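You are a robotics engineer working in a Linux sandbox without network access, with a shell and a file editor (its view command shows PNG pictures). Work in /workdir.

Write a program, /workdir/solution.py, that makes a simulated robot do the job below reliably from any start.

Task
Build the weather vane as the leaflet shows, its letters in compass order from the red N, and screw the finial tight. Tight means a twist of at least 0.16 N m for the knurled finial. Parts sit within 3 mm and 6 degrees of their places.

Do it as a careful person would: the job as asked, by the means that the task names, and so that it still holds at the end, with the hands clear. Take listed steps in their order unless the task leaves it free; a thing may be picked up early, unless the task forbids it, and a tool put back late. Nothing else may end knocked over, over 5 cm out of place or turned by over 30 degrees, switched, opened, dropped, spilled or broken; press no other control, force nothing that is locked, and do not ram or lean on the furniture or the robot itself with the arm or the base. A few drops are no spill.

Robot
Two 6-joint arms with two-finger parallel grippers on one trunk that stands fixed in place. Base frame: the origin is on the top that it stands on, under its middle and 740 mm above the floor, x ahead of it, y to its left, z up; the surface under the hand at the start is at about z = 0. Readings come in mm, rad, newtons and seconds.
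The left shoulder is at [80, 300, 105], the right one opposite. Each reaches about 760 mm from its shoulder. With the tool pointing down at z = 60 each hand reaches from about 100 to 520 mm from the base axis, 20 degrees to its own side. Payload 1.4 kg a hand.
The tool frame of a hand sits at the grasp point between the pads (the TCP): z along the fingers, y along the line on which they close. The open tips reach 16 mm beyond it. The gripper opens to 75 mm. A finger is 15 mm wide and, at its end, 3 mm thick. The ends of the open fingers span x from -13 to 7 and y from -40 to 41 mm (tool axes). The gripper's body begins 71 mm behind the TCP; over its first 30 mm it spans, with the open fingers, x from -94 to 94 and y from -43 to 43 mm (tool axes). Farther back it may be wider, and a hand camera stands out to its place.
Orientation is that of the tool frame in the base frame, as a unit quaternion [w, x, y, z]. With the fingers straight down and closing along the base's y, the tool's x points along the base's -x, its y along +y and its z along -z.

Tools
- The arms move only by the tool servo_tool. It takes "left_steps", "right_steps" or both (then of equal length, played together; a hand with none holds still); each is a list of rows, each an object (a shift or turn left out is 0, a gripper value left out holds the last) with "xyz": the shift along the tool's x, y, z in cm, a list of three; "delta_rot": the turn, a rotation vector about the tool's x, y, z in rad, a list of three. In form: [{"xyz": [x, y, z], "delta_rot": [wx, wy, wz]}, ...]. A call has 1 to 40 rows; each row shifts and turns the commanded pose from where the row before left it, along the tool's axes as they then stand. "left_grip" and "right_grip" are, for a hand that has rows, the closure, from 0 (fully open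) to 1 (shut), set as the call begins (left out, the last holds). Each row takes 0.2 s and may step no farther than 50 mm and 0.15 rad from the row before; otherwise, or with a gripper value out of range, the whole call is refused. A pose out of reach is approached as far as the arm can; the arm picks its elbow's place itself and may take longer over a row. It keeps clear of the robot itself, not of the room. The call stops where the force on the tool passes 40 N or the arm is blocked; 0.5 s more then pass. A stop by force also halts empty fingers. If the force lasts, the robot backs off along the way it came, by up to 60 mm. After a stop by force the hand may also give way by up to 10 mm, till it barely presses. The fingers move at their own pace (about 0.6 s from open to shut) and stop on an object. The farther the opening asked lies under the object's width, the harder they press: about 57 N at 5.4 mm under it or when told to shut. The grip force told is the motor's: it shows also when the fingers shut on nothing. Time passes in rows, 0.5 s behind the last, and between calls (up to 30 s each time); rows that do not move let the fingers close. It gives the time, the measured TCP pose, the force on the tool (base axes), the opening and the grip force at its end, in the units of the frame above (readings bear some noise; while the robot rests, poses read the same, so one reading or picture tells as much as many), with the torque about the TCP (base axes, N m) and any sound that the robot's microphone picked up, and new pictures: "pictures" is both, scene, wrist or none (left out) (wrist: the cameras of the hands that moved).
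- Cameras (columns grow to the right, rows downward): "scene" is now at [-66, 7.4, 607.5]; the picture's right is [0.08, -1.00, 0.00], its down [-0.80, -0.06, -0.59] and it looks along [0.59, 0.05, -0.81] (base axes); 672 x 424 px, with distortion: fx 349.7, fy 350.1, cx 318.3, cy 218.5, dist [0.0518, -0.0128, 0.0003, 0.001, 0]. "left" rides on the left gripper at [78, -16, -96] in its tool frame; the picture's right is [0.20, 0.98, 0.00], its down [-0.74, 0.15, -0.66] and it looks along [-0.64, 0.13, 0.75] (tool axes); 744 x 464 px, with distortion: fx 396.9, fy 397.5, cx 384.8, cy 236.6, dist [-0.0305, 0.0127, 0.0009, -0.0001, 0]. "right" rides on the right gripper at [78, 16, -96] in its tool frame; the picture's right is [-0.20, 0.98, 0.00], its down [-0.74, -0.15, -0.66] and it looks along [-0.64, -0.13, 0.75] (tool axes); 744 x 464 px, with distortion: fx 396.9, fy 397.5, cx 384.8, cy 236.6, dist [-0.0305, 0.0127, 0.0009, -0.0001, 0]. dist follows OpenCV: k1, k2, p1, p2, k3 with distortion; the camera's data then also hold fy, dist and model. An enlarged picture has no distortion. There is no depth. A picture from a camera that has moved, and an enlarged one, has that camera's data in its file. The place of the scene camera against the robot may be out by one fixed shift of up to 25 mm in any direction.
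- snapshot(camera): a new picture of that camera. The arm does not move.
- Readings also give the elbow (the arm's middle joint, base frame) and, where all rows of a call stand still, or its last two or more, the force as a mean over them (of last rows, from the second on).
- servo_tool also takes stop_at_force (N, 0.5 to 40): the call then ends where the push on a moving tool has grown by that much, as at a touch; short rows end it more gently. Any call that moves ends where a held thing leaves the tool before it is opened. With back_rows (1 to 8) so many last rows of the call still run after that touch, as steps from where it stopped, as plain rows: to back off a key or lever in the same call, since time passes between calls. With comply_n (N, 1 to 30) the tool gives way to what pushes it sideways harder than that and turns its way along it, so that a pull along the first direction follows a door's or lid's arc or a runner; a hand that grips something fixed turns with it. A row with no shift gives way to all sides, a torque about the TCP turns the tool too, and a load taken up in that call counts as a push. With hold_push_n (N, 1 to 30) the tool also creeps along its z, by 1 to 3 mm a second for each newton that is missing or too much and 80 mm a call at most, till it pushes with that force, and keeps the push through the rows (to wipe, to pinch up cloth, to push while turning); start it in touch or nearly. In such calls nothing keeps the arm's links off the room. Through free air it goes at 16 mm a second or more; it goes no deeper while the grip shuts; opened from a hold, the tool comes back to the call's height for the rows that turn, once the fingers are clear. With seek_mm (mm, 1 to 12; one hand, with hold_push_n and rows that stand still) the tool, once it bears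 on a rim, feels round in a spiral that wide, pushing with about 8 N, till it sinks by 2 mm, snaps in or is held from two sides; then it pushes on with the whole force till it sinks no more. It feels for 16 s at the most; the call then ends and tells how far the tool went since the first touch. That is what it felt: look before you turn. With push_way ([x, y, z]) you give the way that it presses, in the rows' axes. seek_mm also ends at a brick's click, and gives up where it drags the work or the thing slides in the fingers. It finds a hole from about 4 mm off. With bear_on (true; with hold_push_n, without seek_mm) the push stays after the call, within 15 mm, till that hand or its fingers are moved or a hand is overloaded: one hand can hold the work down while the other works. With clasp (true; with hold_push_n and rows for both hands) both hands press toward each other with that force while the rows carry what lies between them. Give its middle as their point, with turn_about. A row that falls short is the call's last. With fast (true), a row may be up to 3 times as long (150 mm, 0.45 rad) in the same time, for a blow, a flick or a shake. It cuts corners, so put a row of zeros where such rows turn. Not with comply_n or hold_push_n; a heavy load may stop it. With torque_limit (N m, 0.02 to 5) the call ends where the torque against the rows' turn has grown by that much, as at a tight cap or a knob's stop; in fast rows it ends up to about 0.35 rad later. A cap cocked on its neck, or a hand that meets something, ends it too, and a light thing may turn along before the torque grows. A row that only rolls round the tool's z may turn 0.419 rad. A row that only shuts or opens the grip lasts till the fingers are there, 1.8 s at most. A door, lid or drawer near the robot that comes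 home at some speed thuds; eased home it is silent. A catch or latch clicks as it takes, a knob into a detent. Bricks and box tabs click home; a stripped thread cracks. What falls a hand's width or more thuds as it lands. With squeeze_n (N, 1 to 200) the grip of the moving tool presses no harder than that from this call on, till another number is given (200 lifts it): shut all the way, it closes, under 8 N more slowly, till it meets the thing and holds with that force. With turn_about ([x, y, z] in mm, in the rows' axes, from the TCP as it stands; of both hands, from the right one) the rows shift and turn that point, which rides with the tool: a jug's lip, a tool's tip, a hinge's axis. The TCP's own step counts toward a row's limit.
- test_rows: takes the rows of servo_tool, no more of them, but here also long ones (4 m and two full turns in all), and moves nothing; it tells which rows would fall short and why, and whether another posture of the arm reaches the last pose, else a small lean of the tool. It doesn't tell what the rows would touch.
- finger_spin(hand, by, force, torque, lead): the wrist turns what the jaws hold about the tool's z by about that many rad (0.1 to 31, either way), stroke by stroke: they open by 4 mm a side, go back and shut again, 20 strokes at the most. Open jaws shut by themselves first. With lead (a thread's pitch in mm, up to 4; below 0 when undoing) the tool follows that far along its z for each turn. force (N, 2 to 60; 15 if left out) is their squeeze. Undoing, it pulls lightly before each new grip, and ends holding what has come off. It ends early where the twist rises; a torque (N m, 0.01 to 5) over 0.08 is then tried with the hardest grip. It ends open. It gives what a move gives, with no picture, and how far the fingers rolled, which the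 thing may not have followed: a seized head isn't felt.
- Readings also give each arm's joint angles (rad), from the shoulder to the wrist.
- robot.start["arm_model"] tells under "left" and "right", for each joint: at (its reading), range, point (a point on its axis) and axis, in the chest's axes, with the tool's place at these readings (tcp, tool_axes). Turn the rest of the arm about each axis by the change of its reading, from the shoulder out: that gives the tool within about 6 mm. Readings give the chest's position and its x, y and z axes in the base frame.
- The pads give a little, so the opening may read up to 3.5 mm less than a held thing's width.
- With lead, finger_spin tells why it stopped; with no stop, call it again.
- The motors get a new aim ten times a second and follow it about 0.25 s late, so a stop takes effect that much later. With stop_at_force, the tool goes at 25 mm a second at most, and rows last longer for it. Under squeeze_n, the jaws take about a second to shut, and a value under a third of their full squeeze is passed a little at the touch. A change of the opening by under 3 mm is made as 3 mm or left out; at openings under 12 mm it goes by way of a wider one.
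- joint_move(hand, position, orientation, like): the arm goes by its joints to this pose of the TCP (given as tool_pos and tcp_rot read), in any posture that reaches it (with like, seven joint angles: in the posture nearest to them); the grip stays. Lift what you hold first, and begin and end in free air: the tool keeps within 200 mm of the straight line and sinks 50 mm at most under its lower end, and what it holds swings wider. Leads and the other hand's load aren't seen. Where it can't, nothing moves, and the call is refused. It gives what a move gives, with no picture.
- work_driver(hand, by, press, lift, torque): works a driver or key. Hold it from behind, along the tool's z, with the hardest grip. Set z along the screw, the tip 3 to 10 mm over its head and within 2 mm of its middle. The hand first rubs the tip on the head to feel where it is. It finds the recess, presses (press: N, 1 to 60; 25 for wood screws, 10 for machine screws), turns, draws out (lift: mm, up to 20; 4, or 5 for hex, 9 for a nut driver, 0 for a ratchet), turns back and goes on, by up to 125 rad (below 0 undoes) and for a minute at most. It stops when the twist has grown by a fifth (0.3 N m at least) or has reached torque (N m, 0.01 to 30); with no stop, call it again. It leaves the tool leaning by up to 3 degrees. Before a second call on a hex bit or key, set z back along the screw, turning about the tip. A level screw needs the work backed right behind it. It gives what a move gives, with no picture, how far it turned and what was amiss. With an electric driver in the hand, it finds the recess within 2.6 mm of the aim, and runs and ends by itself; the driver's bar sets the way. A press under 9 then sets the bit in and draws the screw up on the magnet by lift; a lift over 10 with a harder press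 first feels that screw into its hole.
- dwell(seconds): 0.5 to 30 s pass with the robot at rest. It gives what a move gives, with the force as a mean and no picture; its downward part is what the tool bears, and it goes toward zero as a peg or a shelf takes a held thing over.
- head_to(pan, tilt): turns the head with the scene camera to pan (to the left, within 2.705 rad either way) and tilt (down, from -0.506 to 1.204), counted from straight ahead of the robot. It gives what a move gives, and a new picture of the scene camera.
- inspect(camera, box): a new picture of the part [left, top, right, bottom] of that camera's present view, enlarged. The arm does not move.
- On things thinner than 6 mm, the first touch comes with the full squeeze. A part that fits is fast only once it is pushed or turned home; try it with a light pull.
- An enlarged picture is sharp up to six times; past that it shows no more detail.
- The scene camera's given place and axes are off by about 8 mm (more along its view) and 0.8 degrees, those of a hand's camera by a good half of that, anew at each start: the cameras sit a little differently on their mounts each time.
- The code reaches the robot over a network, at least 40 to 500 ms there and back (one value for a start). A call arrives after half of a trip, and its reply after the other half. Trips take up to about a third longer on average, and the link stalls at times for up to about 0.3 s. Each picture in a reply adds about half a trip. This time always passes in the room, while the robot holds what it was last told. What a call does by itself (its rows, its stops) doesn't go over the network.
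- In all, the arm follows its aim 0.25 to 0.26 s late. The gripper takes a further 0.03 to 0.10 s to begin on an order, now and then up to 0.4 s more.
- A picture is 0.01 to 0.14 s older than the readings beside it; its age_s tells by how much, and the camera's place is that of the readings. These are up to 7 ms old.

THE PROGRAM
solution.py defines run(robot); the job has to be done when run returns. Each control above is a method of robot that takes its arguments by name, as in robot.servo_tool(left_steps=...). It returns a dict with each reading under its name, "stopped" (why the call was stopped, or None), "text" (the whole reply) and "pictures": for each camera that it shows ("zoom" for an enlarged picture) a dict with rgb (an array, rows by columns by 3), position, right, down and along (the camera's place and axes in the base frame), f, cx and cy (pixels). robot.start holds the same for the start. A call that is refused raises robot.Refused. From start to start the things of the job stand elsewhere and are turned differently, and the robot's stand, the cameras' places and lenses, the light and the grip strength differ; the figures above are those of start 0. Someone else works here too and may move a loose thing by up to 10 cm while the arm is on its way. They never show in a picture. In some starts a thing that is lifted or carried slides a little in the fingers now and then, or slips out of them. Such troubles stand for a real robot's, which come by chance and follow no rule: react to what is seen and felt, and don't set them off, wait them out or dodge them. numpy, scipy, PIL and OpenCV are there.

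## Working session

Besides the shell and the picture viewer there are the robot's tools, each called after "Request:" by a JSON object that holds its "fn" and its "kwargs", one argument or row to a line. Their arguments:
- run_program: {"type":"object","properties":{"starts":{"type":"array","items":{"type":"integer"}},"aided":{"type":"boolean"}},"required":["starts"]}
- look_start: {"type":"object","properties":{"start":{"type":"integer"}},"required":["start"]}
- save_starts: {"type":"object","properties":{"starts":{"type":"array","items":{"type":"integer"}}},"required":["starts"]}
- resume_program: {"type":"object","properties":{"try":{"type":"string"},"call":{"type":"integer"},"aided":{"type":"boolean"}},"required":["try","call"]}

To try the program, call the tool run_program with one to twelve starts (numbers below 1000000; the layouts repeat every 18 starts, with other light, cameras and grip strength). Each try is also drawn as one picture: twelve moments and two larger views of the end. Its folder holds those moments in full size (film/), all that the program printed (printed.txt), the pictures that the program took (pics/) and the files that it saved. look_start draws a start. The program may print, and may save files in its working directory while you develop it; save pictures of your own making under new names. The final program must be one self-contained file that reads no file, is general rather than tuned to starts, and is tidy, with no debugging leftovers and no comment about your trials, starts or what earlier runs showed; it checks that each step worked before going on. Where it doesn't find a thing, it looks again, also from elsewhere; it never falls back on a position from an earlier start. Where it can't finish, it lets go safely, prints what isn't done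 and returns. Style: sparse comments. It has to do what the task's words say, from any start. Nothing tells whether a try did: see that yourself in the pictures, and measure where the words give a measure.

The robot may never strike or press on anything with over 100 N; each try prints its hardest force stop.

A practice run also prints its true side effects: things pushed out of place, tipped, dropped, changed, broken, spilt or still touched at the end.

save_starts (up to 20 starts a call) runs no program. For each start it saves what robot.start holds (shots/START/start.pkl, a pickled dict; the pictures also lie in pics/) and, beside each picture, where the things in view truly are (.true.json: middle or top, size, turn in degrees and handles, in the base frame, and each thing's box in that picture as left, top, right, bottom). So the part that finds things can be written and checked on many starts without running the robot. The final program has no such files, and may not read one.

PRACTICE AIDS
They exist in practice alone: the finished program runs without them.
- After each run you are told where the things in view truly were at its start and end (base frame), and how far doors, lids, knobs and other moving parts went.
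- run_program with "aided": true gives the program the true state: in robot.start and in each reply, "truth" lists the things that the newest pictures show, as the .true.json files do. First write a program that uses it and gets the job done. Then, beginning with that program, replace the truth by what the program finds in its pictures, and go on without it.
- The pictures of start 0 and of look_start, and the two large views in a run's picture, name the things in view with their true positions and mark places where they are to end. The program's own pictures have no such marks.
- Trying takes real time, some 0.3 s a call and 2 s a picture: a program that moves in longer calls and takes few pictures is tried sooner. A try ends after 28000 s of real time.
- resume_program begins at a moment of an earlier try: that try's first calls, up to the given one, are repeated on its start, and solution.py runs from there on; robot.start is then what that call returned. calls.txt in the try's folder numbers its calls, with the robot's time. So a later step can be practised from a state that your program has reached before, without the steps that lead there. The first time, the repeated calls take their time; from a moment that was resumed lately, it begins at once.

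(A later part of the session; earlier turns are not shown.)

```bash
cd /workdir && cat src/g_find.py
```

```text
# ---------------------------------------------------------------- finding things

FLAT = (15, 15, 0.7, 0.4, 0.4, 15)
LOOSE = (15, 15, 5, 20, 20, 20)
WIDE_REACHES = (6, 4.5, 3, 2, 1.4, 1.0)


class Thing(Frame):
    def __init__(self, kind, T):
        super().__init__(T, solid=kind.solid)
        self.kind, self.quality, self.clearings, self.shoves = kind, 0.0, 0, 0
        self.checked = self.disturbed = False

    def balls(self):
        return np.c_[apply(self.world(), self.kind.balls[:, :3]), self.kind.balls[:, 3]]

    def middle(self):
        return apply(self.world(), self.solid.centre)

    def leans(self):
        up = self.world()[2, :3]
        if self.kind in ROUND:
            return min(abs(math.acos(up[2] * 0.99999) - math.acos(R[2, 2] * 0.99999)) for R in self.kind.rests) > 0.2
        return min(norm(up - R[2]) for R in self.kind.rests) > 0.3

    def attach(self, parent):
        self.T, self.parent = self.world() if parent is None else inv(parent.world()) @ self.world(), parent
        self.expect(self.T, None)


def resting(kind, R, place):
    """The pose with attitude R that touches the table and has its middle over a place."""
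    P = kind.solid.points @ R.T
    return pose(np.r_[(place - R @ kind.solid.centre)[:2], -P[:, 2].min()], R)


def stitch(views, f=1000.0):
    """One view from several enlargements of the same camera."""
    low = np.min([-v.centre / v.f for v in views], 0) * f
    size = (np.max([(v.size - 1 - v.centre) / v.f for v in views], 0) * f - low).astype(int)
    rgb = np.zeros((size[1], size[0], 3), np.uint8)
    for v in views:
        k = f / v.f
        cv2.warpAffine(v.rgb, np.c_[k * np.eye(2), -k * v.centre - low], tuple(size), rgb, cv2.INTER_LINEAR, cv2.BORDER_TRANSPARENT)
    return View(rgb, f, -low, views[0].frame, views[0].blockers)


class Sight:
    """A view of the table, with its pixels sorted by their colour against the table's."""

    def __init__(self, view, wall):
        self.view, self.plain, self.tried = view, {}, {}
        log = np.log(view.smooth + 8)
        small = cv2.resize(log, None, fx=1 / 8, fy=1 / 8, interpolation=cv2.INTER_AREA)
        y, x = np.indices(small.shape[:2]) * 8.0 + 3.5
        T = view.frame.world()
        rays = np.dstack([(np.dstack([x, y]) - view.centre) / view.f, np.ones_like(x)]) @ T[:3, :3].T
        P = T[:3, 3] - rays * T[2, 3] / np.minimum(rays[..., 2:], -0.01)
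        x, y = P[..., 0], abs(P[..., 1])
        table = (x > 40) & (x < wall + 25) & (y < 590) & (np.hypot(x, y) > 88) & ((x > 102) | (y < 192))
        pixels = small[table] if table.any() else small.reshape(-1, 3)
        level = np.median(pixels[pixels.sum(1) >= np.percentile(pixels.sum(1), 40)], 0) + 0 * small
        for tolerance in (0.2, 0.12, 0.08, 0.06):
            d = small - level
            bare = ((abs(d.mean(2)) < tolerance) & (np.ptp(d, axis=2) < 0.6 * tolerance) & table).astype(np.float32)
            level = (cv2.GaussianBlur(bare[..., None] * small, (0, 0), 9) + 0.003 * level) / (cv2.GaussianBlur(bare, (0, 0), 9)[..., None] + 0.003)
        sides = P[ndimage.binary_opening(bare > 0, iterations=2), 1]
        if len(sides):
            table &= (P[..., 1] > sides.min() - 10) & (P[..., 1] < sides.max() + 10)
        size = log.shape[1::-1]
        r, g, b = np.moveaxis(log - cv2.resize(level.astype(np.float32), size), 2, 0)
        light, red, yellow = (r + g) / 2, r - g, g - b
        warm = red - 0.15 * yellow
        self.table = cv2.resize(table.astype(np.uint8), size) & (view.rgb.max(2) > 0)
        for frame, _ in view.blockers:
            for C in [apply(inv(T) @ frame.world(), piece.points) for piece in frame.solid.pieces]:
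                if C[:, 2].min() > 5:
                    cv2.fillConvexPoly(self.table, cv2.convexHull(view.pixels(C).astype(np.int32)), 0)
        self.colours = {'dark': (light < -0.85) & (abs(red) < 0.3) & (yellow < 0.9), 'green': (light < -0.5) & (red < -0.07),
                        'red': red > 0.8, 'copper': (warm > 0.32) & (red < 0.85), 'brass': (yellow > 0.55) & (warm < 0.11) & (red > 0.08) & (light > -1.3),
                        'wood': (yellow > 0.18) & (abs(warm - 0.2) < 0.09) & (light > -1.4),
                        'steel': (yellow + 0.3 * light < -0.065) & (light > -1.1) & (abs(red) < 0.13)}

    def mask(self, balls, spare=1.5):
        out = np.zeros(self.table.shape, np.uint8)
        C = apply(inv(self.view.frame.world()), balls[:, :3])
        for u, z, r in zip(self.view.pixels(C), C[:, 2], balls[:, 3]):
            if z > 2 * r and abs(u).max() < 1e4:
                cv2.circle(out, (int(u[0]), int(u[1])), int((r + spare) / z * self.view.f) + 1, 1, -1)
        return out > 0

    def free(self, colour, known, hidden):
        """Where a colour shows that known things don't explain; from some sides copper looks like wood."""
        def masked(things, spare):
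            return self.mask(np.vstack([hidden] + [t.balls() for t in things]), spare)

        paint = self.colours[colour] | (self.colours['wood'] & ~masked(known, 4) if colour == 'copper' else False)
        return paint & (self.table > 0) & ~masked([t for t in known if t.kind.colour != 'wood'], 1.5)

    def silhouettes(self, colour):
        """A view that shows only where a colour is."""
        if colour not in self.plain:
            mask = cv2.medianBlur(self.colours[colour].astype(np.uint8) * 200, 7)
            self.plain[colour] = View(np.dstack([mask] * 3), self.view.f, self.view.centre, self.view.frame, self.view.blockers, 0.0)
        return self.plain[colour]

    def mm(self, u):
        return norm(self.view.on_level(u, 15) - self.view.frame.world()[:3, 3]) / self.view.f

    def seeds(self, free, blur, count):
        """The middles of the largest patches in a mask."""
        mm = 4 * self.mm(self.view.size / 2)
        small = cv2.resize(free.astype(np.float32), None, fx=0.25, fy=0.25, interpolation=cv2.INTER_AREA)
        density = cv2.GaussianBlur(small, (0, 0), blur / mm) - cv2.GaussianBlur(small, (0, 0), 3 * blur / mm)
        peaks = np.argwhere((density >= ndimage.maximum_filter(density, int(2.5 * blur / mm) | 1)) & (density > 0.05))
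        return [p[::-1] * 4.0 + 1.5 for p in sorted(peaks, key=lambda p: -density[tuple(p)])[:count]]

    def fill(self, thing, others=()):
        """The share of a thing's visible body that has its colour."""
        P, eye = apply(thing.world(), core_of(thing.kind)), self.view.frame.world()[:3, 3]
        seen = self.view.inside(self.view.project(P))
        for other in list(others) + [f for f, _ in self.view.blockers]:
            O = inv(other.world())
            seen &= ~other.solid.hides(apply(O, eye), apply(O, P), grow=0.5)
        u = self.view.project(P[seen]).round().astype(int)
        colours = [thing.kind.colour] + ['wood'] * (thing.kind is FISH)
        return float(np.any([self.colours[c][u[:, 1], u[:, 0]] for c in colours], 0).mean()) if len(u) else 0.0

    def guesses(self, kind, seed, free, attitudes):
        """The poses near a seed, one for each of the best attitudes, whose body lies on its colour and outline on edges."""
        view, mm, size = self.view, self.mm(seed), kind.solid.radius
        yaws = np.arange(0, 2 * PI, min(0.26, 8 / size))
        poses = []
        for R in attitudes:
            T = resting(kind, R, np.zeros(3))
            place = view.on_level(seed, apply(T, kind.solid.centre)[2]) * (1, 1, 0)
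            upright = abs(R[2, 2]) > 0.999
            poses.append(pose(place, rz(yaws[yaws < (kind.period if upright else 2 * PI)])) @ T)
        poses = np.concatenate(poses)
        scale = max(1, round(max(1.3, size / 45) / mm))
        reach = int(min(0.75 * size, 60) / mm / scale) + 2
        paint = cv2.resize(free.astype(np.float32), None, fx=1 / scale, fy=1 / scale, interpolation=cv2.INTER_AREA)
        cells = ((view.project(apply(poses, core_of(kind))) + 0.5) / scale).astype(int)

        def painted(cells, d, paint):
            x = np.clip(cells[..., :1] + d, 0, paint.shape[1] - 1)
            y = np.clip(cells[..., 1:] + d, 0, paint.shape[0] - 1)
            return paint[y[..., None], x[..., None, :]].mean(-3)

        d = np.arange(-reach, reach + 1)
        soft = cv2.GaussianBlur(paint, (0, 0), 1.2)
        rough = np.concatenate([painted(cells[k:k + 200], d[::3], soft).max((1, 2)) for k in range(0, len(cells), 200)])
        found = []
        for k in np.argsort(-rough)[:70]:
            thing = Thing(kind, poses[k])
            outline = Outline(view, thing, most=140)
            if len(outline.P) > 10:
                around = ((outline.u + outline.normal * (1.5 / mm + 1.5 * scale))[outline.rim] + 0.5) / scale
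                score = (outline.scores(scale, reach) / outline.weight.sum() + 0.35 * painted(cells[k], d, paint)
                         - 0.35 * painted(around.astype(int), d, paint))
                y, x = np.unravel_index(score.argmax(), score.shape)
                middle = thing.middle()
                shift = view.on_level(view.project(middle) + vec(d[x], d[y]) * scale, middle[2]) - middle
                found.append((score.max(), shifted(poses[k], shift)))
        return [T for _, T in sorted(found, key=lambda f: -f[0])]

    def judge(self, thing, others, sigma, reaches=WIDE_REACHES, search=0.0):
        """Fits a thing to the view and rates the result."""
        falls = thing.kind.leans and others is not None
        near = [o for o in others or [] if o is not thing]
        if falls:
            settle(thing, self.view.frame.world()[:3, 3], near)
        pivot = Frame(pose(thing.middle()), sigma=sigma)
        thing.attach(pivot)
        if thing.kind.colour in ('wood', 'green'):
            Fit([self.silhouettes(thing.kind.colour)], [thing], reaches=reaches[:-1], most=160, others=near)
            reaches = reaches[-2:]
        fit = Fit([self.view], [thing], search, reaches, 160, others=near)
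        thing.attach(None)
        if falls:
            settle(thing, self.view.frame.world()[:3, 3], near)
            fit = Fit([self.view], [thing], reaches=reaches[-2:], most=160, others=near, loose={thing: (3, 3, 0.2, 0.5, 0.5, 2)})
        thing.quality = self.quality(fit.outlines[0], near)
        return thing

    def quality(self, outline, others):
        framed = self.view.inside(self.view.project(apply(outline.body.world(), core_of(outline.body.kind)))).mean()
        shown = framed * outline.weight.sum() / max(outline.whole, 1.0)
        return outline.support() * min(1.0, 0.6 + 0.65 * self.fill(outline.body, others)) * min(1.0, 0.4 + 1.5 * shown)

    def rate(self, thing, free, others):
        """A thing's quality, less for colour that it leaves unexplained and for leaning on nothing."""
        u, mm = self.view.project(thing.middle()), self.mm(self.view.project(thing.middle()))
        r = (thing.solid.radius + 40) / mm
        low, high = np.clip(u - r, 0, self.view.size - 2).astype(int), np.clip(u + r, 2, self.view.size).astype(int)
        paint = free[low[1]:high[1], low[0]:high[0]]
        shape = np.ones(paint.shape, np.uint8)
        for piece in thing.solid.pieces:
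            cv2.fillConvexPoly(shape, cv2.convexHull((self.view.project(apply(thing.world(), piece.points)) - low).round().astype(np.int32)), 0)
        away = np.minimum(cv2.distanceTransform(shape, cv2.DIST_L2, 3), 1e3) * mm
        spill = 6 if thing.kind.colour == 'steel' else 3
        rating = thing.quality * (0.55 + 0.45 * paint[away < spill].sum() / (paint[away < 26].sum() + 1))
        if thing.leans():
            balls = thing.balls()
            gap = min([ball_gaps(balls[None, :, :3], balls[:, 3], o.balls()).min() for o in others] + [FAR])
            rating -= 0.02 if gap < 8 else 0.15
        return rating if paint[away < 2].sum() > 0.2 * (away < 0.5).sum() else 0.0

    def best(self, kind, seed, free, others, leaning):
        """Ratings and poses for a thing of a kind near a seed, the likeliest first."""
        attitudes, sigma = (kind.leans, LOOSE) if leaning else (kind.rests, FLAT if kind not in (FISH, CUP) else (15, 15, 1.5, 3, 3, 15))
        things = [self.judge(Thing(kind, T), others, sigma) for T in self.guesses(kind, seed, free, attitudes)[:12 if leaning else 6]]
        found = sorted([(self.rate(t, free, others), t) for t in things], key=lambda f: -f[0])
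        rng = np.random.default_rng(0)
        for k in range(16 if leaning and found and found[0][0] > 0.3 else 0):
            start = found[k % 2 % len(found)][1]
            thing = self.judge(Thing(kind, turning(rot(rng.normal(0, 0.2, 3)), start.middle()) @ start.T), others, sigma)
            found = sorted(found + [(self.rate(thing, free, others), thing)], key=lambda f: -f[0])
        return found

    def hunt(self, kinds, known, hidden, leaning, least, ghosts=()):
        """Looks for things of one colour among the patches that no known thing explains; ghosts are finds that proved false."""
        kinds, found = list(kinds), []
        while kinds:
            free = self.free(kinds[0].colour, known + found, hidden)
            options = []
            for seed in self.seeds(free, 8.0, 2 * len(kinds) + 3):
                near = [t for t in known + found if norm(self.view.project(t.middle()) - seed) * self.mm(seed) < t.solid.radius + 140]
                for key in [(kind, way, *(seed // 8), len(near)) for kind in dict.fromkeys(kinds) for way in {False, leaning}]:
                    if key not in self.tried:
                        self.tried[key] = self.best(key[0], seed, free, near, key[1])[:1]
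                    options += [(self.rate(thing, free, near), thing) for _, thing in self.tried[key]
                                if not any(g.kind is thing.kind and norm(g.middle() - thing.middle()) < 25 for g in ghosts)]
            rating, thing = max(options, key=lambda o: o[0], default=(0, None))
            if rating < least:
                break
            thing.quality = rating
            found.append(thing)
            kinds.remove(thing.kind)
        return found


def settle(thing, eye, others):
    """Slides a thing along the line of sight till it lies on the table or on other things."""
    away = unit(thing.middle() - eye)
    P = apply(thing.T, thing.solid.P[::5])
    slide = -P[:, 2].min() / away[2]
    near = [(inv(o.world()), piece) for o in others if o.kind.colour in ('wood', 'green') for piece in o.solid.pieces
            if norm(apply(o.world(), piece.centre) - thing.middle()) < piece.radius + thing.solid.radius]
    for back in np.arange(0, 50, 2.0):
        if all(piece.depth(apply(T, P + (slide - back) * away)).min() > -1.0 for T, piece in near):
            thing.T = shifted(thing.T, (slide - back) * away)
            return


def core_of(kind):
    """Some points spread through the body of a kind."""
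    balls = kind.balls[kind.balls[:, 2] < 60]
    return balls[np.linspace(0, len(balls) - 1, min(len(balls), 40)).astype(int), :3]


def find_wall(view):
    """How far ahead the table ends."""
    x, y = grid(np.arange(560, 1000, 4.0), np.linspace(-420, -60, 13))
    u = np.clip(view.project(np.c_[x, y, 0 * x]), 0, view.size - 1).astype(int)
    level = np.median(view.smooth[u[:, 1], u[:, 0], 2].reshape(-1, 13), 1)
    return float(x[::13][np.argmax(level[:-3] - level[3:]) + 1])


def find_leaflet(view, wall):
    found = []
    for x, y, yaw in zip(*grid(wall - vec(200, 260), np.arange(-450, 560, 80), np.arange(-15, 16, 3) * DEG)):
        thing = Thing(LEAFLET, pose((x, y, 0), rz(yaw)))
        outline = Outline(view, thing, most=150, self_hiding=False)
        if len(outline.P) > 10:
            score = outline.scores(2, 12)
            j, i = np.unravel_index(score.argmax(), score.shape)
            middle = thing.middle()
            thing.T = shifted(thing.T, view.on_level(view.project(middle) + vec(i - 12, j - 12) * 2, middle[2]) - middle)
            found.append((score.max(), thing))
    best = [t for _, t in sorted(found, key=lambda f: -f[0])[:8]]
    for thing in best:
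        thing.expect(thing.T, (30, 30, 2, 0.3, 2, 8))
        thing.quality = Fit([view], [thing], reaches=(14, 10, 7, 5, 3), most=200).support()
        thing.expect(thing.T, None)
    return max(best, key=lambda t: t.quality)


def letters_in(sight, T, kinds):
    """The letters that stand in the sockets of a rack at pose T."""
    options = [(sight.judge(Thing(kind, T @ pose(seat, ry(0.04))), None, (4, 4, 1, 2, 2, 3), WIDE_REACHES[2:], 7), k)
               for kind in kinds for k, seat in enumerate(RACK_SEATS)]
    found = {}
    for thing, k in sorted(options, key=lambda o: -o[0].quality):
        if thing.quality > 0.42 and k not in found and all(t.kind is not thing.kind for t in found.values()):
            found[k] = thing
    return list(found.values())


def find_racks(sight, known, hidden, kinds):
    """Both racks, and the letters in the one that holds them."""
    cell = 4.0
    x, y = np.mgrid[0:800:cell, -600:600:cell]
    u = sight.view.project(np.dstack([x, y, 0 * x + 8])).astype(np.float32)
    wood = cv2.remap((sight.colours['wood'] * sight.table * ~sight.mask(hidden)).astype(np.float32), u[..., 0], u[..., 1], cv2.INTER_LINEAR)
    yaws, spots = np.arange(0, 180, 2) * DEG, np.dstack([*np.mgrid[-36:37, -36:37] * cell, np.zeros((73, 73))])
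    boards = [np.clip((vec(54, 129, 9) - abs(spots @ rz(yaw))).min(2) / cell, 0, 1) for yaw in yaws]
    cover = np.array([cv2.filter2D(wood, -1, board / board.sum(), borderType=cv2.BORDER_CONSTANT) for board in boards])
    found = []
    for _ in range(2):
        k, i, j = np.unravel_index(cover.argmax(), cover.shape)
        if cover[k, i, j] > 0.5:
            racks = [sight.judge(Thing(CUP_RACK, pose((x[i, j], y[i, j], 0), rz(yaws[k] + turn))), known, FLAT) for turn in (0, PI)]
            letters, rack = max(((letters_in(sight, r.T, kinds), r) for r in racks), key=lambda o: sum(t.quality for t in o[0]) + o[1].quality)
            found += [sight.judge(Thing(LETTER_RACK, rack.T), letters, FLAT) if letters else rack] + letters
        cover[:, np.hypot(x - x[i, j], y - y[i, j]) < 100] = 0
    return found


def calibrate_scene(view, things, search):
    """Corrects the scene camera by the arms' base plates and by things that stand flat on the table."""
    plates = [Frame(pose(BASE[hand]), sigma=(30, 30, 0.1, 0.1, 0.1, 2), solid=BASE_PLATE) for hand in SIDE]
    for plate_frame in plates:
        Fit([view], [plate_frame], search, (3, 2, 1.5))
    for thing in things:
        thing.expect(pose(thing.T[:3, 3] * (1, 1, 0), rz(heading(thing.T[:3, 0]))), (40, 40, 0.3, 0.1, 0.1, 10))
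    view.frame.expect(pose(), (15, 15, 15, 1, 1, 1))
    for slack in (8, 2, 0.5):
        for plate_frame in plates:
            plate_frame.expect(plate_frame.mean, (slack, slack, 0.1, 0.1, 0.1, slack / 4))
        Fit([view], plates + things, reaches=(slack / 3 + 2, 1.5), most=200)
    for frame in things + [view.frame]:
        frame.expect(frame.T, None)
```

```bash
cd /workdir && cat src/f_rig.py && ls dev && ls runs | tail -30
```

```text
# ---------------------------------------------------------------- driving the robot

class Trouble(Exception):
    """A step did not work out."""


class Stopped(Trouble):
    """A move ended early."""


STILL = [{'xyz': [0, 0, 0]}]
FRICTION = vec(9, 20, 22, 23, 15, 13) / 1000
SIDE_STEP = vec(10, 12, 14, 20, 20, 20) / 1000
FIX_SPREAD, BIAS_SPREAD = vec(3, 3, 3, 0.012, 0.012, 0.012), np.r_[vec(0.7, 0.9, 0.9, 2.6, 1.6, 2.2) * DEG, 3, 3, 3]
OPEN = 75.0
LINKS = [Solid([lathe([(r, -r), (r, length + r * 0.8)], 10)], step=200) for r, length in ((50, UPPER), (50, FORE), (42, WRIST), (45, 55))]


def camera_pose(picture):
    U, _, V = np.linalg.svd(np.c_[picture['right'], picture['down'], picture['along']])
    return pose(picture['position'], U @ V)


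def frame_along(a, b):
    z = unit(b - a)
    x = unit(np.cross(z, (0.3, 0.5, 0.81)))
    return pose(a, np.c_[x, np.cross(z, x), z])


class Arm:
    """One arm. Postures given to it are true ones; it allows for its own reading error and for joint friction."""

    def __init__(self, rig, hand):
        self.rig, self.hand = rig, hand
        self.frame = Frame(pose())
        self.fingers = [Frame(pose(), self.frame, solid=FINGERS[s]) for s in (1, -1)]
        self.body = Frame(pose(), self.frame, solid=BODIES[hand])
        self.links = [Frame(pose(), solid=s) for s in LINKS]
        self.fixes, self.bias, self.base = [], np.zeros(6), BASE[hand]
        self.mishaps, self.held, self.width, self.fumbles = [], None, 0.0, 0
        self.lag, self.way = {1: FRICTION.copy(), -1: -FRICTION}, np.zeros(6)
        self.update()
        self.home = self.order = self.read
        self.mount = Frame(inv(fk(self, self.read)) @ camera_pose(rig.robot.start['pictures'][hand]), self.frame)

    def update(self):
        reply, hand, s = self.rig.reply, self.hand, SIDE[self.hand]
        a = reply[hand + '_joint angles']
        T = fk(self, vec(-s * a[0], a[1], a[3], a[4], -s * (a[5] - PI / 2), -s * a[6]))
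        self.read = ik(self, pose(self.base - BASE[hand] + reply[hand + '_tool_pos'], T[:3, :3]))
        self.opening = float(reply[hand + '_gripper_width'])
        self.q = self.read + self.error(self.read)
        shoulder, elbow, wrist, H, self.frame.T = arm_points(self, self.q)
        self.frame.expect(self.frame.T, None)
        for finger, side in zip(self.fingers, (1, -1)):
            finger.T = pose((0, side * self.opening / 2, 0))
        joints = [shoulder, elbow, wrist, H[:3, 3], apply(H, (-55, 0, 0))]
        for link, a, b in zip(self.links, joints, joints[1:]):
            link.T = frame_along(a, b)

    def error(self, q):
        """True minus read joint angles: a bias, and what it left over at the nearest postures where the truth was seen."""
        if not self.fixes:
            return np.zeros_like(q)
        at, true = map(np.array, zip(*self.fixes))
        w = 1 / (((q[..., None, :] - at) ** 2).sum(-1) + 1e-3) ** 2
        rest = w @ offset(fk(self, at + self.bias), true) / (w.sum(-1, keepdims=True) + 1)
        T = fk(self, q + self.bias)
        return ik(self, pose(T[..., :3, 3] + rest[..., :3], Rot.from_rotvec(rest[..., 3:]).as_matrix() @ T[..., :3, :3])) - q

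    def plausible(self):
        """Whether the fitted pose of the hand is near enough to its readings, plain or corrected."""
        guesses = (self.as_read(self.read), (28, 11 * DEG)), (fk(self, self.read + self.bias), (20, 7 * DEG))
        return any(max(np.divide(apart(T, self.frame.T), bounds)) < 1 for T, bounds in guesses)

    def learn(self):
        """Takes the fitted pose of the hand as the true one."""
        if not self.plausible():
            self.update()
            raise Trouble(f'the {self.hand} hand seems too far from its readings')
        self.calibrate([fix for fix in self.fixes if norm(fix[0] - self.read) > 0.3] + [(self.read, self.frame.T)])

    def calibrate(self, fixes):
        """Fits the joints' bias and the base's place to readings with their true poses; at the home posture the two nearly cancel."""
        def slopes(q):
            return offset(fk(self, q), fk(self, q + 1e-4 * np.eye(6))).T / 1e-4

        shift = np.c_[-slopes(self.home)[:3], np.eye(3)]
        A = np.vstack([(np.c_[slopes(q), np.zeros((6, 3))] + np.vstack([shift, 0 * shift])) / FIX_SPREAD[:, None] for q, _ in fixes])
        misses = np.concatenate([offset(self.as_read(q), T) / FIX_SPREAD for q, T in fixes])
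        found = np.linalg.solve(A.T @ A + np.diag(BIAS_SPREAD ** -2), A.T @ misses)
        self.fixes, self.bias, self.base = fixes, found[:6], BASE[self.hand] + shift @ found
        self.update()

    def as_read(self, q):
        return shifted(fk(self, q), BASE[self.hand] - self.base)

    def margin(self, Q):
        return joint_margin(Q - self.bias)

    def orders(self, path, speed):
        """Joint orders, one a row, that lead through the true postures of path."""
        path = np.array(path)
        path = np.vstack([self.read, path - self.error(path - self.error(path))])
        dense = np.vstack([path[:1]] + [joint_line(a, b, 3.0)[1:] for a, b in zip(path, path[1:])])
        T = fk(self, dense)
        steps = np.maximum(np.linalg.norm(np.diff(T[:, :3, 3], axis=0), axis=1), 230 * np.linalg.norm(np.diff(dense, axis=0), axis=1))
        along = np.r_[0, np.cumsum(steps + 1e-6)]
        n = int(along[-1] / (0.2 * speed) * 1.2) + 2
        pace = np.minimum(np.minimum(np.arange(1, n + 1) / 2, np.arange(n, 0, -1) / 3.5), 1)
        at = np.r_[0, np.cumsum(pace)] / pace.sum() * along[-1]
        Q = np.array([np.interp(at, along, column) for column in dense.T]).T
        out, mark = [], Q[0]
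        for k in range(1, n + 1):
            ahead = Q[min(n, k + 1)] - mark
            moving = abs(ahead) > 0.003
            self.way = np.where(moving, np.sign(ahead), self.way)
            mark = np.where(moving, Q[k], mark)
            out.append(Q[k] + np.where(self.way > 0, self.lag[1], np.where(self.way < 0, self.lag[-1], 0)))
        return out, Q

    def rows(self, orders):
        """Rows that take the commanded pose through joint orders, within the limits of a row, each with the order it ends at."""
        rows = []
        for start, end in zip([self.order, *orders], orders):
            for count in itertools.count(2):
                Q = np.linspace(start, end, count)
                T = fk(self, Q)
                if np.max([np.divide(apart(A, B), (48, 0.145)) for A, B in zip(T, T[1:])]) <= 1:
                    break
            rows += [({'xyz': (d[:3, 3] / 10).round(9).tolist(), 'delta_rot': rotvec(d[:3, :3]).round(9).tolist()}, q)
                     for d, q in zip(inv(T[:-1]) @ T[1:], Q[1:])]
        return rows

    def send(self, orders, **options):
        rows = self.rows(in_range(orders))
        for k in range(0, len(rows), 40):
            steps, ends = zip(*rows[k:k + 40])
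            try:
                reply = self.rig.call('servo_tool', **{self.hand + '_steps': list(steps)}, **options)
                why = reply['stopped'] or 'out of reach' in reply['text'] and 'it is out of reach'
            except self.rig.robot.Refused as refusal:
                why = str(refusal)
            self.order = ends[-1]
            if why or abs(self.order - self.read).max() > 0.17:
                note('STOP', why, self.order, self.read, self.rig.reply[self.hand + '_wrist_torque'], [l for l in self.rig.reply['text'].split('\n') if 'reach' in l or 'short' in l])  #dbg
                if 'torque_limit' in options:
                    self.rig.call('servo_tool', **{self.hand + '_steps': STILL}, **self.jaws(self.width + 2 * PLAY))
                self.way = np.zeros(6)
                if not self.sync(in_range(self.read)) and why:
                    self.order = in_range(self.read)
                raise Stopped(f'the {self.hand} arm did not get where it was sent: {why or "it was held back"}')

    def follow(self, path, speed=160.0, learn=0.0, **options):
        """With learn, so much of how far the joints then trail their orders is taken for friction from now on."""
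        self.rig.aim = self, path[-1]
        orders, Q = self.orders(path, speed)
        self.send(orders, **options)
        sure = abs(Q - Q[-1]).max(0) > 0.006
        note('move', self.hand, (self.read - Q[-1]) * 1000, (self.order - self.read) * 1000, self.way, fk(self, self.read)[:3, 3] - fk(self, Q[-1])[:3, 3])  #dbg
        behind = abs(self.order - self.read).max()
        if learn and behind > 0.07:
            note('RESYNC', self.hand, (self.order - self.read) * 1000, self.read)  #dbg
            self.way = np.zeros(6)
            self.sync(in_range(self.read))
            if behind > 0.09:
                raise Stopped(f'the {self.hand} arm has met something')
        for way, lag in self.lag.items():
            lag += learn * np.clip(self.order - self.read - lag, -0.015, 0.015) * (sure & (self.way == way))
            lag[:] = way * np.clip(way * lag, -0.012, 0.045)

    def line(self, *poses):
        """Postures along straight lines from where the hand is through poses."""
        poses = (self.frame.T,) + poses
        steps = [between(A, B, int(max(np.divide(apart(A, B), (8, 0.04)))) + 1)[1:] for A, B in zip(poses, poses[1:])]
        return ik(self, np.concatenate(steps))

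    def come(self, T, way_in, speed=45.0):
        """Arrives at T along the vector way_in, after a side step that gives each joint's friction a known sense."""
        path = ik(self, between(shifted(T, -way_in), T, 4))
        moves = path[-1] - path[0]
        sense = np.where(abs(moves) > 0.003, np.sign(moves), vec(1, 1, 1, -1, 1, 1))
        self.follow([path[0] - sense * np.maximum(0, SIDE_STEP - abs(moves)), *path], speed, learn=1.0)

    def go_on(self, T):
        """Carries the last move on to T, with the joints' friction as it stands."""
        self.send(self.order + np.linspace(0, 1, 4)[1:, None] * (ik(self, T) - self.q))

    def shake_to(self, T, force):
        """Rocks each joint through its friction about a pose, so that a part that bears on a chamfer can follow it."""
        change = ik(self, T) - self.q
        middle, half = (self.lag[1] + self.lag[-1]) / 2, (self.lag[1] - self.lag[-1]) / 2
        swings = np.sin(np.arange(1, 19)[:, None] * vec(0.7, 0.9, 1.1, 0.8, 1.0, 0.6)) * 1.3 * self.way
        self.way = np.where(change > 0, 1, -1)
        self.send(self.read + change + middle + half * np.vstack([force * swings.clip(-1, 1), self.way]))

    def sync(self, order):
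        """Makes the commanded pose a known one, if the robot will."""
        T = self.as_read(order)
        x, y, z, w = Rot.from_matrix(T[:3, :3]).as_quat().tolist()
        try:
            self.rig.call('joint_move', hand=self.hand, position=T[:3, 3].tolist(), orientation=[w, x, y, z],
                          like=[float(a) for a in self.rig.reply[self.hand + '_joint angles']])
        except self.rig.robot.Refused:
            note('sync refused')  #dbg
            return False
        self.order = order
        return True

    def take(self, part, T, width):
        part.T, part.parent, self.held, self.width, self.fumbles = T, self.frame, part, width, 0

    def shut_past(self, width):
        return self.opening < 0.96 * width - 3.5

    def shyness(self, T):
        """A cost for tool poses like those at which something has gone wrong."""
        cost = np.zeros(T.shape[:-2])
        for M in self.mishaps:
            cost += 4 * np.exp(-((T[..., :3, :3] - M[:3, :3]) ** 2).sum((-1, -2)) / 0.3 - ((T[..., :3, 3] - M[:3, 3]) ** 2).sum(-1) / 70 ** 2)
        return cost

    def load(self):
        return None if self.held is None else np.c_[apply(self.held.T, self.held.kind.balls[:, :3]), self.held.kind.balls[:, 3]]

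    def balls(self, Q=None):
        centres, radii = arm_balls(self, self.q[None] if Q is None else Q)
        return np.c_[centres.reshape(-1, 3), np.tile(radii, len(centres))]

    def jaws(self, opening, squeeze=200.0):
        return {} if opening is None else {self.hand + '_grip': float(np.clip(1 - opening / OPEN, 0, 1)), 'squeeze_n': squeeze}

    def grip(self, opening, squeeze=200.0):
        self.send([self.order] * (1 if opening else 3), **self.jaws(opening, squeeze))


class Rig:
    """The robot's arms and cameras."""

    def __init__(self, robot):
        self.robot, self.reply = robot, robot.start
        self.arms = {hand: Arm(self, hand) for hand in SIDE}
        self.aim = self.arms['left'], self.arms['left'].q
        self.lenses = {name: dict(robot.start['pictures'][name]) for name in ('scene', 'left', 'right')}
        self.head = Frame(camera_pose(self.lenses['scene']))
        self.scene = Frame(pose(), self.head)

    def call(self, tool, **arguments):
        reply = getattr(self.robot, tool)(**arguments)
        if 'left_tool_pos' in reply:
            self.reply = reply
            for arm in self.arms.values():
                arm.update()
        return reply

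    def turn_head(self, pan, tilt):
        self.head.T = camera_pose(self.call('head_to', pan=pan, tilt=tilt)['pictures']['scene'])

    def frame_of(self, camera):
        return self.scene if camera == 'scene' else self.arms[camera].mount

    def pixels(self, camera, P):
        """Where points of the world fall in a camera's plain picture."""
        lens, C = self.lenses[camera], apply(inv(self.frame_of(camera).world()), P)
        x = C[..., :2] / np.maximum(C[..., 2:], 10.0)
        r2 = np.minimum((x * x).sum(-1, keepdims=True), 2.0)
        return x * (1 + lens['dist'][0] * r2 + lens['dist'][1] * r2 ** 2) * lens['f'] + (lens['cx'], lens['cy'])

    def size(self, camera):
        return vec(*self.lenses[camera]['rgb'].shape[1::-1])

    def enlarge(self, camera, middle, half):
        """The view of a box about a pixel, at least half pixels wide and high to either side."""
        size = self.size(camera)
        half = size * np.clip((half / size).max(), 1 / 12, 0.5)
        middle = np.clip(middle, half, size - half)
        picture = self.call('inspect', camera=camera, box=[int(round(x)) for x in (*(middle - half), *(middle + half))])['pictures']['zoom']
        blockers = []
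        for hand, arm in self.arms.items():
            blockers += [(f, 1.0) for f in arm.fingers] if hand == camera else [(f, 2.0) for f in arm.fingers + [arm.body] + arm.links]
        return View(picture['rgb'], picture['f'], (picture['cx'], picture['cy']), self.frame_of(camera), blockers)

    def look(self, camera, P, spare):
        """The view that just takes in points, with some mm to spare."""
        u = np.clip(self.pixels(camera, P), 0, self.size(camera))
        distance = np.linalg.norm(P - self.frame_of(camera).world()[:3, 3], axis=1).min()
        return self.enlarge(camera, (u.min(0) + u.max(0)) / 2, np.ptp(u, axis=0) / 2 + spare / distance * self.lenses[camera]['f'])
an4.py
an5.py
cams.pkl
d1.py
d10.py
d11.py
d12.py
d2.py
d3.py
d4.py
d5.py
d6.py
d7.py
d8.py
d9.py
e1.py
e2.py
e3.py
e4.py
e5.py
e6.py
e7.py
errf.py
errm.py
fake.py
g1.py
g2.py
g3.py
g4.py
g5.py
geo.py
hooks.py
lg.sh
mont.py
ov1.py
p1.py
p2.py
p3.py
par.sh
r1.py
r2.py
res.sh
rg.sh
s1.py
s2.py
s3.py
s4.py
s5.py
s6.py
sh.py
sub.py
t2.py
t_contrast.py
t_err.py
t_err2.py
t_err3.py
t_gauge.py
t_kin.py
t_part.py
t_screw.py
und.py
vis.py
why.py
x1.py
x2.py
xlib.py
029_start46
030_start42
031_start45
032_start16
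033_start47
033_start48
033_start49
033_start50
033_start51
033_start52
034_start36
034_start43
034_start55
034_start65
034_start69
034_start70
035_start65
036_start65
037_start38
037_start40
037_start41
037_start57
037_start60
037_start63
038_start56
038_start58
038_start62
038_start64
038_start67
038_start83
```

```bash
cd /workdir && cp -r src bak/src11 && cat dev/s6.py | head -60; cat dev/fake.py; cat dev/hooks.py; ls survey | head -30
```

```text
exec(open('/workdir/dev/p1.py').read().split("if __name__")[0])
for k in map(int,sys.argv[1:]):
    b=load(k); T=truth_of(k); out=[]
    for t in T:
        d=min(b.things,key=lambda x:norm(x.middle()-t['centre'])); e=norm(d.middle()-t['centre'])
        if e>16 and not any(w in t['name'] for w in ('rack','leaflet')) and t['centre'][2]>-5 and abs(t['centre'][1])<600: out.append(f"{t['name']} {np.round(t['centre'])} (nearest {d.kind.name} {e:.0f})")
    for d in b.things:
        if d.kind.colour not in('wood','paper') and min(norm(d.middle()-t['centre']) for t in T)>20: out.append(f"FALSE? {d.kind.name} {d.middle().round()}")
    print(k,len(b.things),out)
# loads a checkpoint with a motionless fake robot, to try planning offline
exec(open('/workdir/dev/vis.py').read()); exec(open('/workdir/dev/hooks.py').read())
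import tempfile
def fake(run,call):
    d=glob.glob(f'/workdir/runs/{run}*')[0]; os.chdir(tempfile.mkdtemp())
    class R: pass
    r=R(); r.start=pickle.load(open('/workdir/shots/0/start.pkl','rb')); r.Refused=Exception
    return restore(r,f'{d}/ck{call}.pkl')[0]

import pickle, time, os, traceback
_T0=time.time(); _N=[0]; _LOG=[None]; _RIG=[None]; _CALLS=[0]
def _fmt(x):
    if isinstance(x,np.ndarray): return '['+' '.join(_fmt(v) for v in x)+']'
    if isinstance(x,(float,np.floating)): return f'{x:.2f}'.rstrip('0').rstrip('.') if abs(x)<10 else f'{x:.1f}'.rstrip('0').rstrip('.')
    if isinstance(x,(list,tuple)): return '('+' '.join(_fmt(v) for v in x)+')'
    return str(x)
def note(*a):
    if a[0]=='move' and not MOVES: return
    if _LOG[0] is None: _LOG[0]=open('log.txt','w')
    print(f'{time.time()-_T0:.0f}s c{_CALLS[0]} i{_N[0]}',*map(_fmt,a),file=_LOG[0],flush=True)
SHOW=True; MOVES=False
def show(tag,views,bodies):
    if SHOW:
        ims=[]
        for view in views:
            im=(255*(view.rgb[:,:,::-1]/255.)**0.75).astype(np.uint8)
            for b in bodies:
                o=Outline(view,b,bodies,220); o.match(0.6)
                if not len(o.P): continue
                r=o.misses()[0]; good=(o.found>0)&(abs(r)<0.3+0.9*o.mm)
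                for u,g in zip(o.u,good): cv2.circle(im,tuple(np.int32(u*8)),9,(0,200,0) if g else (255,0,255),-1,cv2.LINE_AA,3)
            ims.append(im if len(views)==1 else cv2.resize(im,(640,400),interpolation=cv2.INTER_AREA))
        cv2.imwrite(f'i{_N[0]:03d}_{tag}.jpg',np.hstack(ims),[1,80])
    _N[0]+=1
class Counted:
    def __init__(s,robot): s.r=robot; s.start=robot.start; s.Refused=robot.Refused
    def __getattr__(s,n):
        def f(**k):
            _CALLS[0]+=1
            return getattr(s.r,n)(**k)
        return f
BOSS = Kind('boss', 'copper', [drum(10, 0, 26)], [beads((0, 0, 8), (0, 0, 18), 10.5)])
ALLKINDS={k.name:k for k in [LONG_SLEEVE,BRASS_SLEEVE,HUB4,HUB3,CUP,FISH,FINIAL,FOOT,LETTER_RACK,CUP_RACK,LEAFLET,BOSS]+LETTERS}
def checkpoint(w,extra=None):
    rig,b=w.rig,w.bench; frames=b.things+[a.frame for a in rig.arms.values()]
    st=dict(calls=_CALLS[0],wall=b.wall,head=rig.head.T,scene=rig.scene.T,lenses={n:{k:v for k,v in l.items() if k in('rgb','f','cx','cy','dist')} for n,l in rig.lenses.items()},extra=extra,
        things=[(t.kind.name,t.T,frames.index(t.parent) if t.parent else None,{k:getattr(t,k) for k in ('quality','checked','disturbed','clearings')}) for t in b.things],round=w.round,tight=w.tight,
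        arms={h:dict(mishaps=a.mishaps,fumbles=a.fumbles,fixes=a.fixes,bias=a.bias,lag=a.lag,way=a.way,order=a.order,mount=a.mount.T,held=b.things.index(a.held) if a.held else None,width=a.width) for h,a in rig.arms.items()})
    for l in st['lenses'].values(): l['rgb']=l['rgb'].shape
    pickle.dump(st,open(f'ck{_CALLS[0]}.pkl','wb')); note('CHECKPOINT',_CALLS[0])
def restore(robot,path):
    global _T0; _T0=time.time()
    st=pickle.load(open(path,'rb')); _CALLS[0]=st['calls']
    fake=dict(position=[0,0,0],right=EX,down=EY,along=EZ)
    robot.start=dict(robot.start); robot.start['pictures']={n:dict(fake,**dict(l,rgb=np.zeros(l['rgb'],np.uint8))) for n,l in st['lenses'].items()}
    rig=Rig(robot); b=Bench(rig); w=(Builder if 'Builder' in globals() else Worker)(rig,b); b.wall=st['wall']; rig.head.T=st['head']; rig.scene.T=st['scene']
    b.things=[Thing(ALLKINDS[n],T) for n,T,_,_ in st['things']]; frames=b.things+[a.frame for a in rig.arms.values()]; b.foot=b.things[0]
    for t,(_,_,p,q) in zip(b.things,st['things']): t.parent=None if p is None else frames[p]; t.__dict__.update(q)
    for h,a in rig.arms.items():
        s=st['arms'][h]; a.bias=s.get('bias',np.zeros(6)); a.fixes,a.lag,a.way,a.order,a.mount.T=s['fixes'] if 'fixes' in s else [(q,fk(h,q+e)) for q,e in s['errors']],s['lag'],s['way'],s['order'],s['mount']
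        a.held=None if s['held'] is None else b.things[s['held']]; a.width=s['width']; a.mishaps=s.get('mishaps',[]); a.fumbles=s.get('fumbles',0); a.home=vec(0,0.44,1.333,1.381,0,0); a.calibrate(a.fixes)
    w.round=st['round']; w.tight=st.get('tight',False); w.searched=True; L=pickle.load(open(os.path.dirname(path)+'/survey.pkl','rb')); pickle.dump(L,open('survey.pkl','wb')); q=L[1]
    b.sight=Sight(View(cv2.imdecode(q[0],1),q[1],q[2],rig.scene),b.wall)
    return w,st['extra']
def keep_survey(whole,view):
    if not os.path.exists('survey.pkl'): pickle.dump([(cv2.imencode('.png',v.rgb)[1],v.f,v.centre,v.frame.parent.T) for v in (whole,view)],open('survey.pkl','wb'))
def _statics():
    L=[]
    for k in ALLKINDS.values(): L+=[k,k.solid]
    return L+[FINGERS[1],FINGERS[-1],BODIES['left'],BODIES['right'],TABLE]+LINKS
_SAVED={}
class _P(pickle.Pickler):
    def persistent_id(s,o):
        if id(o) in s.ids: return ('s',s.ids[id(o)])
        if isinstance(o,type) and globals().get(o.__name__) is o: return ('c',o.__name__)
        if isinstance(o,(Counted,Sight)): return ('n',)
        if isinstance(o,np.ndarray) and o.ndim==3 and o.size>50000:
            if o.dtype!=np.uint8: return ('n',)
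            key=(o.shape,int(o[::7,::7].sum()))
            if key not in _SAVED: _SAVED[key]=len(_SAVED); cv2.imwrite(f'm/p{_SAVED[key]}.png',o,[16,1])
            return ('i',_SAVED[key])
def dump(*a):
    if not SHOW: return
    os.makedirs('m',exist_ok=True)
    with open(f'm/{_N[0]}.pkl','wb') as f:
        p=_P(f); p.ids={id(o):k for k,o in enumerate(_statics())}; p.dump(a)
def undump(d,n):
    import glob
    d=glob.glob(f'/workdir/runs/{d}*')[0]; S=_statics()
    class U(pickle.Unpickler):
        def persistent_load(s,p):
            if p[0]=='s': return S[p[1]]
            if p[0]=='c': return globals()[p[1]]
            if p[0]=='i': return cv2.imread(f'{d}/m/p{p[1]}.png')
    a=U(open(f'{d}/m/{n}.pkl','rb')).load()
    for v in list(a[2])+[c[0] for c in a[6]]: v.__init__(v.rgb,v.f,v.centre,v.frame,v.blockers,v.inner)
    for r in a[0].arms.values():
        if not hasattr(r,'base'): r.base=BASE[r.hand]; r.home=vec(0,0.44,1.333,1.381,0,0)
    return a
0.pkl
1.pkl
10.pkl
11.pkl
12.pkl
13.pkl
14.pkl
15.pkl
16.pkl
17.pkl
2.pkl
3.pkl
4.pkl
5.pkl
6.pkl
7.pkl
8.pkl
9.pkl
```

```bash
cd /workdir && cat dev/p1.py; cat dev/vis.py; cat build.sh; sed -n 1,60p src/a_kin.py
```

```text
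exec(open('/workdir/dev/vis.py').read())
KINDS={k.name:k for k in [LONG_SLEEVE,BRASS_SLEEVE,HUB4,HUB3,CUP,FISH,FINIAL,FOOT,LETTER_RACK,CUP_RACK,LEAFLET]+LETTERS}
class FA:
    def __init__(s,h): s.hand=h; s.held=None; s.fixes=[0]; s.q=PARK[h]; s.mount=Frame(pose((78,-16*SIDE[h],-96)))
    def margin(s,q): return joint_margin(q)
    def shyness(s,T): return np.zeros(T.shape[:-2])
    balls=Arm.balls
class FR: arms={h:FA(h) for h in SIDE}; scene=Frame(pose((-66,7,607)))
def load(k):
    wall,cam,L=pickle.load(open(f'sv/found{k}.pkl','rb')); b=Bench(FR); b.wall=wall
    b.things=[Thing(KINDS[n],T) for n,T,q in L]; b.foot=b.things[0]; return b
def desc(p):
    if p.arm is None: return 'NONE'
    T=p.part.world()@p.symmetry@p.grasp; U=p.site.goal(p.height)@p.grasp
    f=lambda T:f"lean {math.degrees(math.acos(-T[2,2])):.0f} q {np.round(ik(p.arm.hand,T),1)}"
    return f"{p.arm.hand[0]} c {p.cost:.1f} w {p.width:.0f} h {p.height:.0f} | {f(T)} | {f(U)}"
if __name__=='__main__':
  for k in map(int,sys.argv[1:]):
    b=load(k); print(k,b.foot.T[:3,3]); z=COLLAR; done=[]
    for kind in (LONG_SLEEVE,HUB4,'L',LONG_SLEEVE,HUB3,'C',BRASS_SLEEVE,FISH,FINIAL):
        if kind in 'LC' if isinstance(kind,str) else False:
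            hub=done[-1]; n=4 if kind=='L' else 3
            for j,kk in enumerate(LETTERS if kind=='L' else [CUP]*3):
                c=[t for t in b.things if t.kind is kk and t.parent is None]
                if not c: continue
                t0=time.time(); part=c[0]; res=[]
                for S in turns(12):
                    p=plan_transfer(b,part,[Site(hub,S@pose((SOCKET_R,0,HUB_HEIGHT)),PEG)]); res.append(p)
                print('  ',kk.name,f'{time.time()-t0:.1f}s',' '.join(f'{p.cost:.0f}' for p in res),desc(min(res,key=lambda p:p.cost)))
                b.things.remove(part)
            continue
        c=[t for t in b.things if t.kind is kind and t.parent is None]
        seat=z; z+=kind.solid.points[:,2].max() if kind is not FISH else 26
        if not c:
            part=Thing(kind,pose((0,0,seat))); part.parent=b.foot; b.things.append(part); done.append(part); continue
        t0=time.time()
        p=min((plan_transfer(b,part,[Site(b.foot,S@pose((0,0,seat)),MAST_TOP-seat,True) for S in turns(24)]) for part in c),key=lambda p:p.cost)
        print('  ',kind.name,f'{time.time()-t0:.1f}s',desc(p))
        part=p.part or c[0]; part.parent=b.foot; part.T=pose((0,0,seat)); done.append(part)
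import os; os.environ["OMP_NUM_THREADS"]="1"; os.environ["OPENBLAS_NUM_THREADS"]="1"
import sys,pickle,glob,time,json,os
for f in sorted(glob.glob('/workdir/src/*.py')):
    if os.environ.get('UPTO','z')>=os.path.basename(f)[0]: exec(compile(open(f).read(),f,'exec'))
exec(open('/workdir/dev/xlib.py').read())
np.set_printoptions(linewidth=200,suppress=True,precision=2)
def draw(view,bodies,sc=1.0,gam=0.8,fit=None):
    im=cv2.resize((255*(view.rgb[:,:,::-1]/255.)**gam).astype(np.uint8),None,fx=sc,fy=sc,interpolation=cv2.INTER_CUBIC)
    for b in bodies:
        o=Outline(view,b,bodies,3000); o.match(0.6)
        if not len(o.P): continue
        r=o.misses()[0]; good=(o.found>0)&(abs(r)<0.3+0.9*o.mm)
        for u,g in zip(o.u,good):
            cv2.circle(im,tuple(np.int32(((u+0.5)*sc-0.5)*8)),6,(0,200,0) if g else (255,0,255),-1,cv2.LINE_AA,3)
    return im
def mont(ims,cols,path='/tmp/m.png',sc=1.0):
    ims=[cv2.resize(i,None,fx=sc,fy=sc,interpolation=cv2.INTER_AREA) if sc!=1 else i for i in ims]
    h=max(i.shape[0] for i in ims);w=max(i.shape[1] for i in ims)
    W=np.zeros((h*((len(ims)+cols-1)//cols),w*cols,3),np.uint8)
    for j,i in enumerate(ims): W[(j//cols)*h:(j//cols)*h+i.shape[0],(j%cols)*w:(j%cols)*w+i.shape[1]]=i
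    cv2.imwrite(path,W)
def ortho(C):
    C=C.copy(); U,_,V=np.linalg.svd(C[:3,:3]); C[:3,:3]=U@V; return C
def rectify(view,O,A,B,ra,rb,s=5,grid=10,gam=0.55):
    a=np.arange(ra[0],ra[1],1/s);b=np.arange(rb[1],rb[0],-1/s)
    P=O+a[None,:,None]*A+b[:,None,None]*B
    u=view.project(P).astype(np.float32)
    im=cv2.remap((255*(view.rgb[:,:,::-1]/255.)**gam).astype(np.uint8),u[...,0],u[...,1],cv2.INTER_CUBIC)
    ov=im.copy()
    for v in range(int(np.ceil(ra[0]/grid))*grid,int(ra[1]),grid):
        x=int((v-ra[0])*s);cv2.line(ov,(x,0),(x,9999),(0,0,255) if v==0 else (255,200,0),1);cv2.putText(im,str(v),(x+1,10),0,0.35,(0,0,255));cv2.putText(ov,str(v),(x+1,10),0,0.35,(0,0,255))
    for v in range(int(np.ceil(rb[0]/grid))*grid,int(rb[1]),grid):
        y=int((rb[1]-v)*s);cv2.line(ov,(0,y),(9999,y),(0,0,255) if v==0 else (255,200,0),1);cv2.putText(im,str(v),(1,y-1),0,0.35,(0,0,255));cv2.putText(ov,str(v),(1,y-1),0,0.35,(0,0,255))
    return cv2.addWeighted(im,0.6,ov,0.4,0)
def zview(z,frame=None): return View(z['rgb'],z['f'],(z['cx'],z['cy']),frame or Frame(ortho(cam_of(z))))
def stitch0(tiles,frame,f=1000.0):
    lo=np.min([(-c)/ff for rgb,ff,c in tiles],0)*f; hi=np.max([(vec(*rgb.shape[1::-1])-1-c)/ff for rgb,ff,c in tiles],0)*f
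    size=np.floor(hi-lo).astype(int); out=np.zeros((size[1],size[0],3),np.uint8)
    for rgb,ff,c in tiles:
        k=f/ff; M=np.array([[k,0,-c[0]*k-lo[0]],[0,k,-c[1]*k-lo[1]]])
        cv2.warpAffine(rgb,M,tuple(size),out,cv2.INTER_LINEAR,cv2.BORDER_TRANSPARENT)
    return View(out,f,-lo,frame)
def truth_of(k):
    T={}
    for src in [pickle.load(open(f'sv/{k}.pkl','rb'))['full']['truth'],pickle.load(open(f'survey/{k}.pkl','rb'))[2]['truth']]+[json.load(open(f))['things'] for f in glob.glob(f'shots/{k}/pics/*.true.json')]:
        for t in src: T.setdefault((t['name'],round(t['centre'][0]/6),round(t['centre'][1]/6)),t)
    return list(T.values())
def tune(p,st,cost,n=8):
    p=np.array(p,float); st=np.array(st,float); best=cost(p)
    for it in range(n):
        for j in range(len(p)):
            for s in (1,-1):
                moved=False
                while st[j]:
                    q=p.copy(); q[j]+=s*st[j]; c=cost(q)
                    if c<best-1e-4: p,best,moved=q,c,True
                    else: break
                if moved: break
        best=cost(p); st*=0.75
    print(round(best,4),p,flush=True); return p
def miss_cost(F,cap=1.0):
    return np.mean([np.average(np.where(o.found>0,np.minimum(abs(o.misses()[0]),cap),cap),weights=o.weight) for o in F.outlines if len(o.P)])
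#!/bin/bash
cd /workdir
if [ "$1" = final ]; then cat src/*.py | grep -v '#dbg$' > solution.py; else cat src/*.py dev/hooks.py "$@" > solution.py; fi
"""Builds the weather vane: sleeves, hubs, letters, cups and fish go onto the mast, then the finial is screwed tight."""
import itertools
import math
from collections import Counter

import numpy as np
import cv2
from scipy import ndimage
from scipy.spatial import ConvexHull, cKDTree
from scipy.spatial.transform import Rotation as Rot

EX, EY, EZ = np.eye(3)
PI, DEG = math.pi, math.pi / 180
SIDE = {'left': 1.0, 'right': -1.0}
OTHER = {'left': 'right', 'right': 'left'}


# ---------------------------------------------------------------- geometry (poses are 4x4, singly or in stacks)

def vec(*a):
    return np.array(a, float)


def norm(v):
    return float(np.linalg.norm(v))


def unit(v):
    v = np.asarray(v, float)
    return v / (np.linalg.norm(v, axis=-1, keepdims=True) + 1e-12)


def wrap(a, period=2 * PI):
    return (a + period / 2) % period - period / 2


def rot(v):
    return cv2.Rodrigues(np.asarray(v, float).reshape(3, 1))[0]


def rotvec(R):
    return Rot.from_matrix(R).as_rotvec()


def spin(axis, a):
    R, i, j = np.zeros(np.shape(a) + (3, 3)), (axis + 1) % 3, (axis + 2) % 3
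    R[..., axis, axis] = 1
    R[..., i, i] = R[..., j, j] = np.cos(a)
    R[..., j, i] = np.sin(a)
    R[..., i, j] = -R[..., j, i]
    return R


def rx(a):
    return spin(0, a)


def ry(a):
    return spin(1, a)
```

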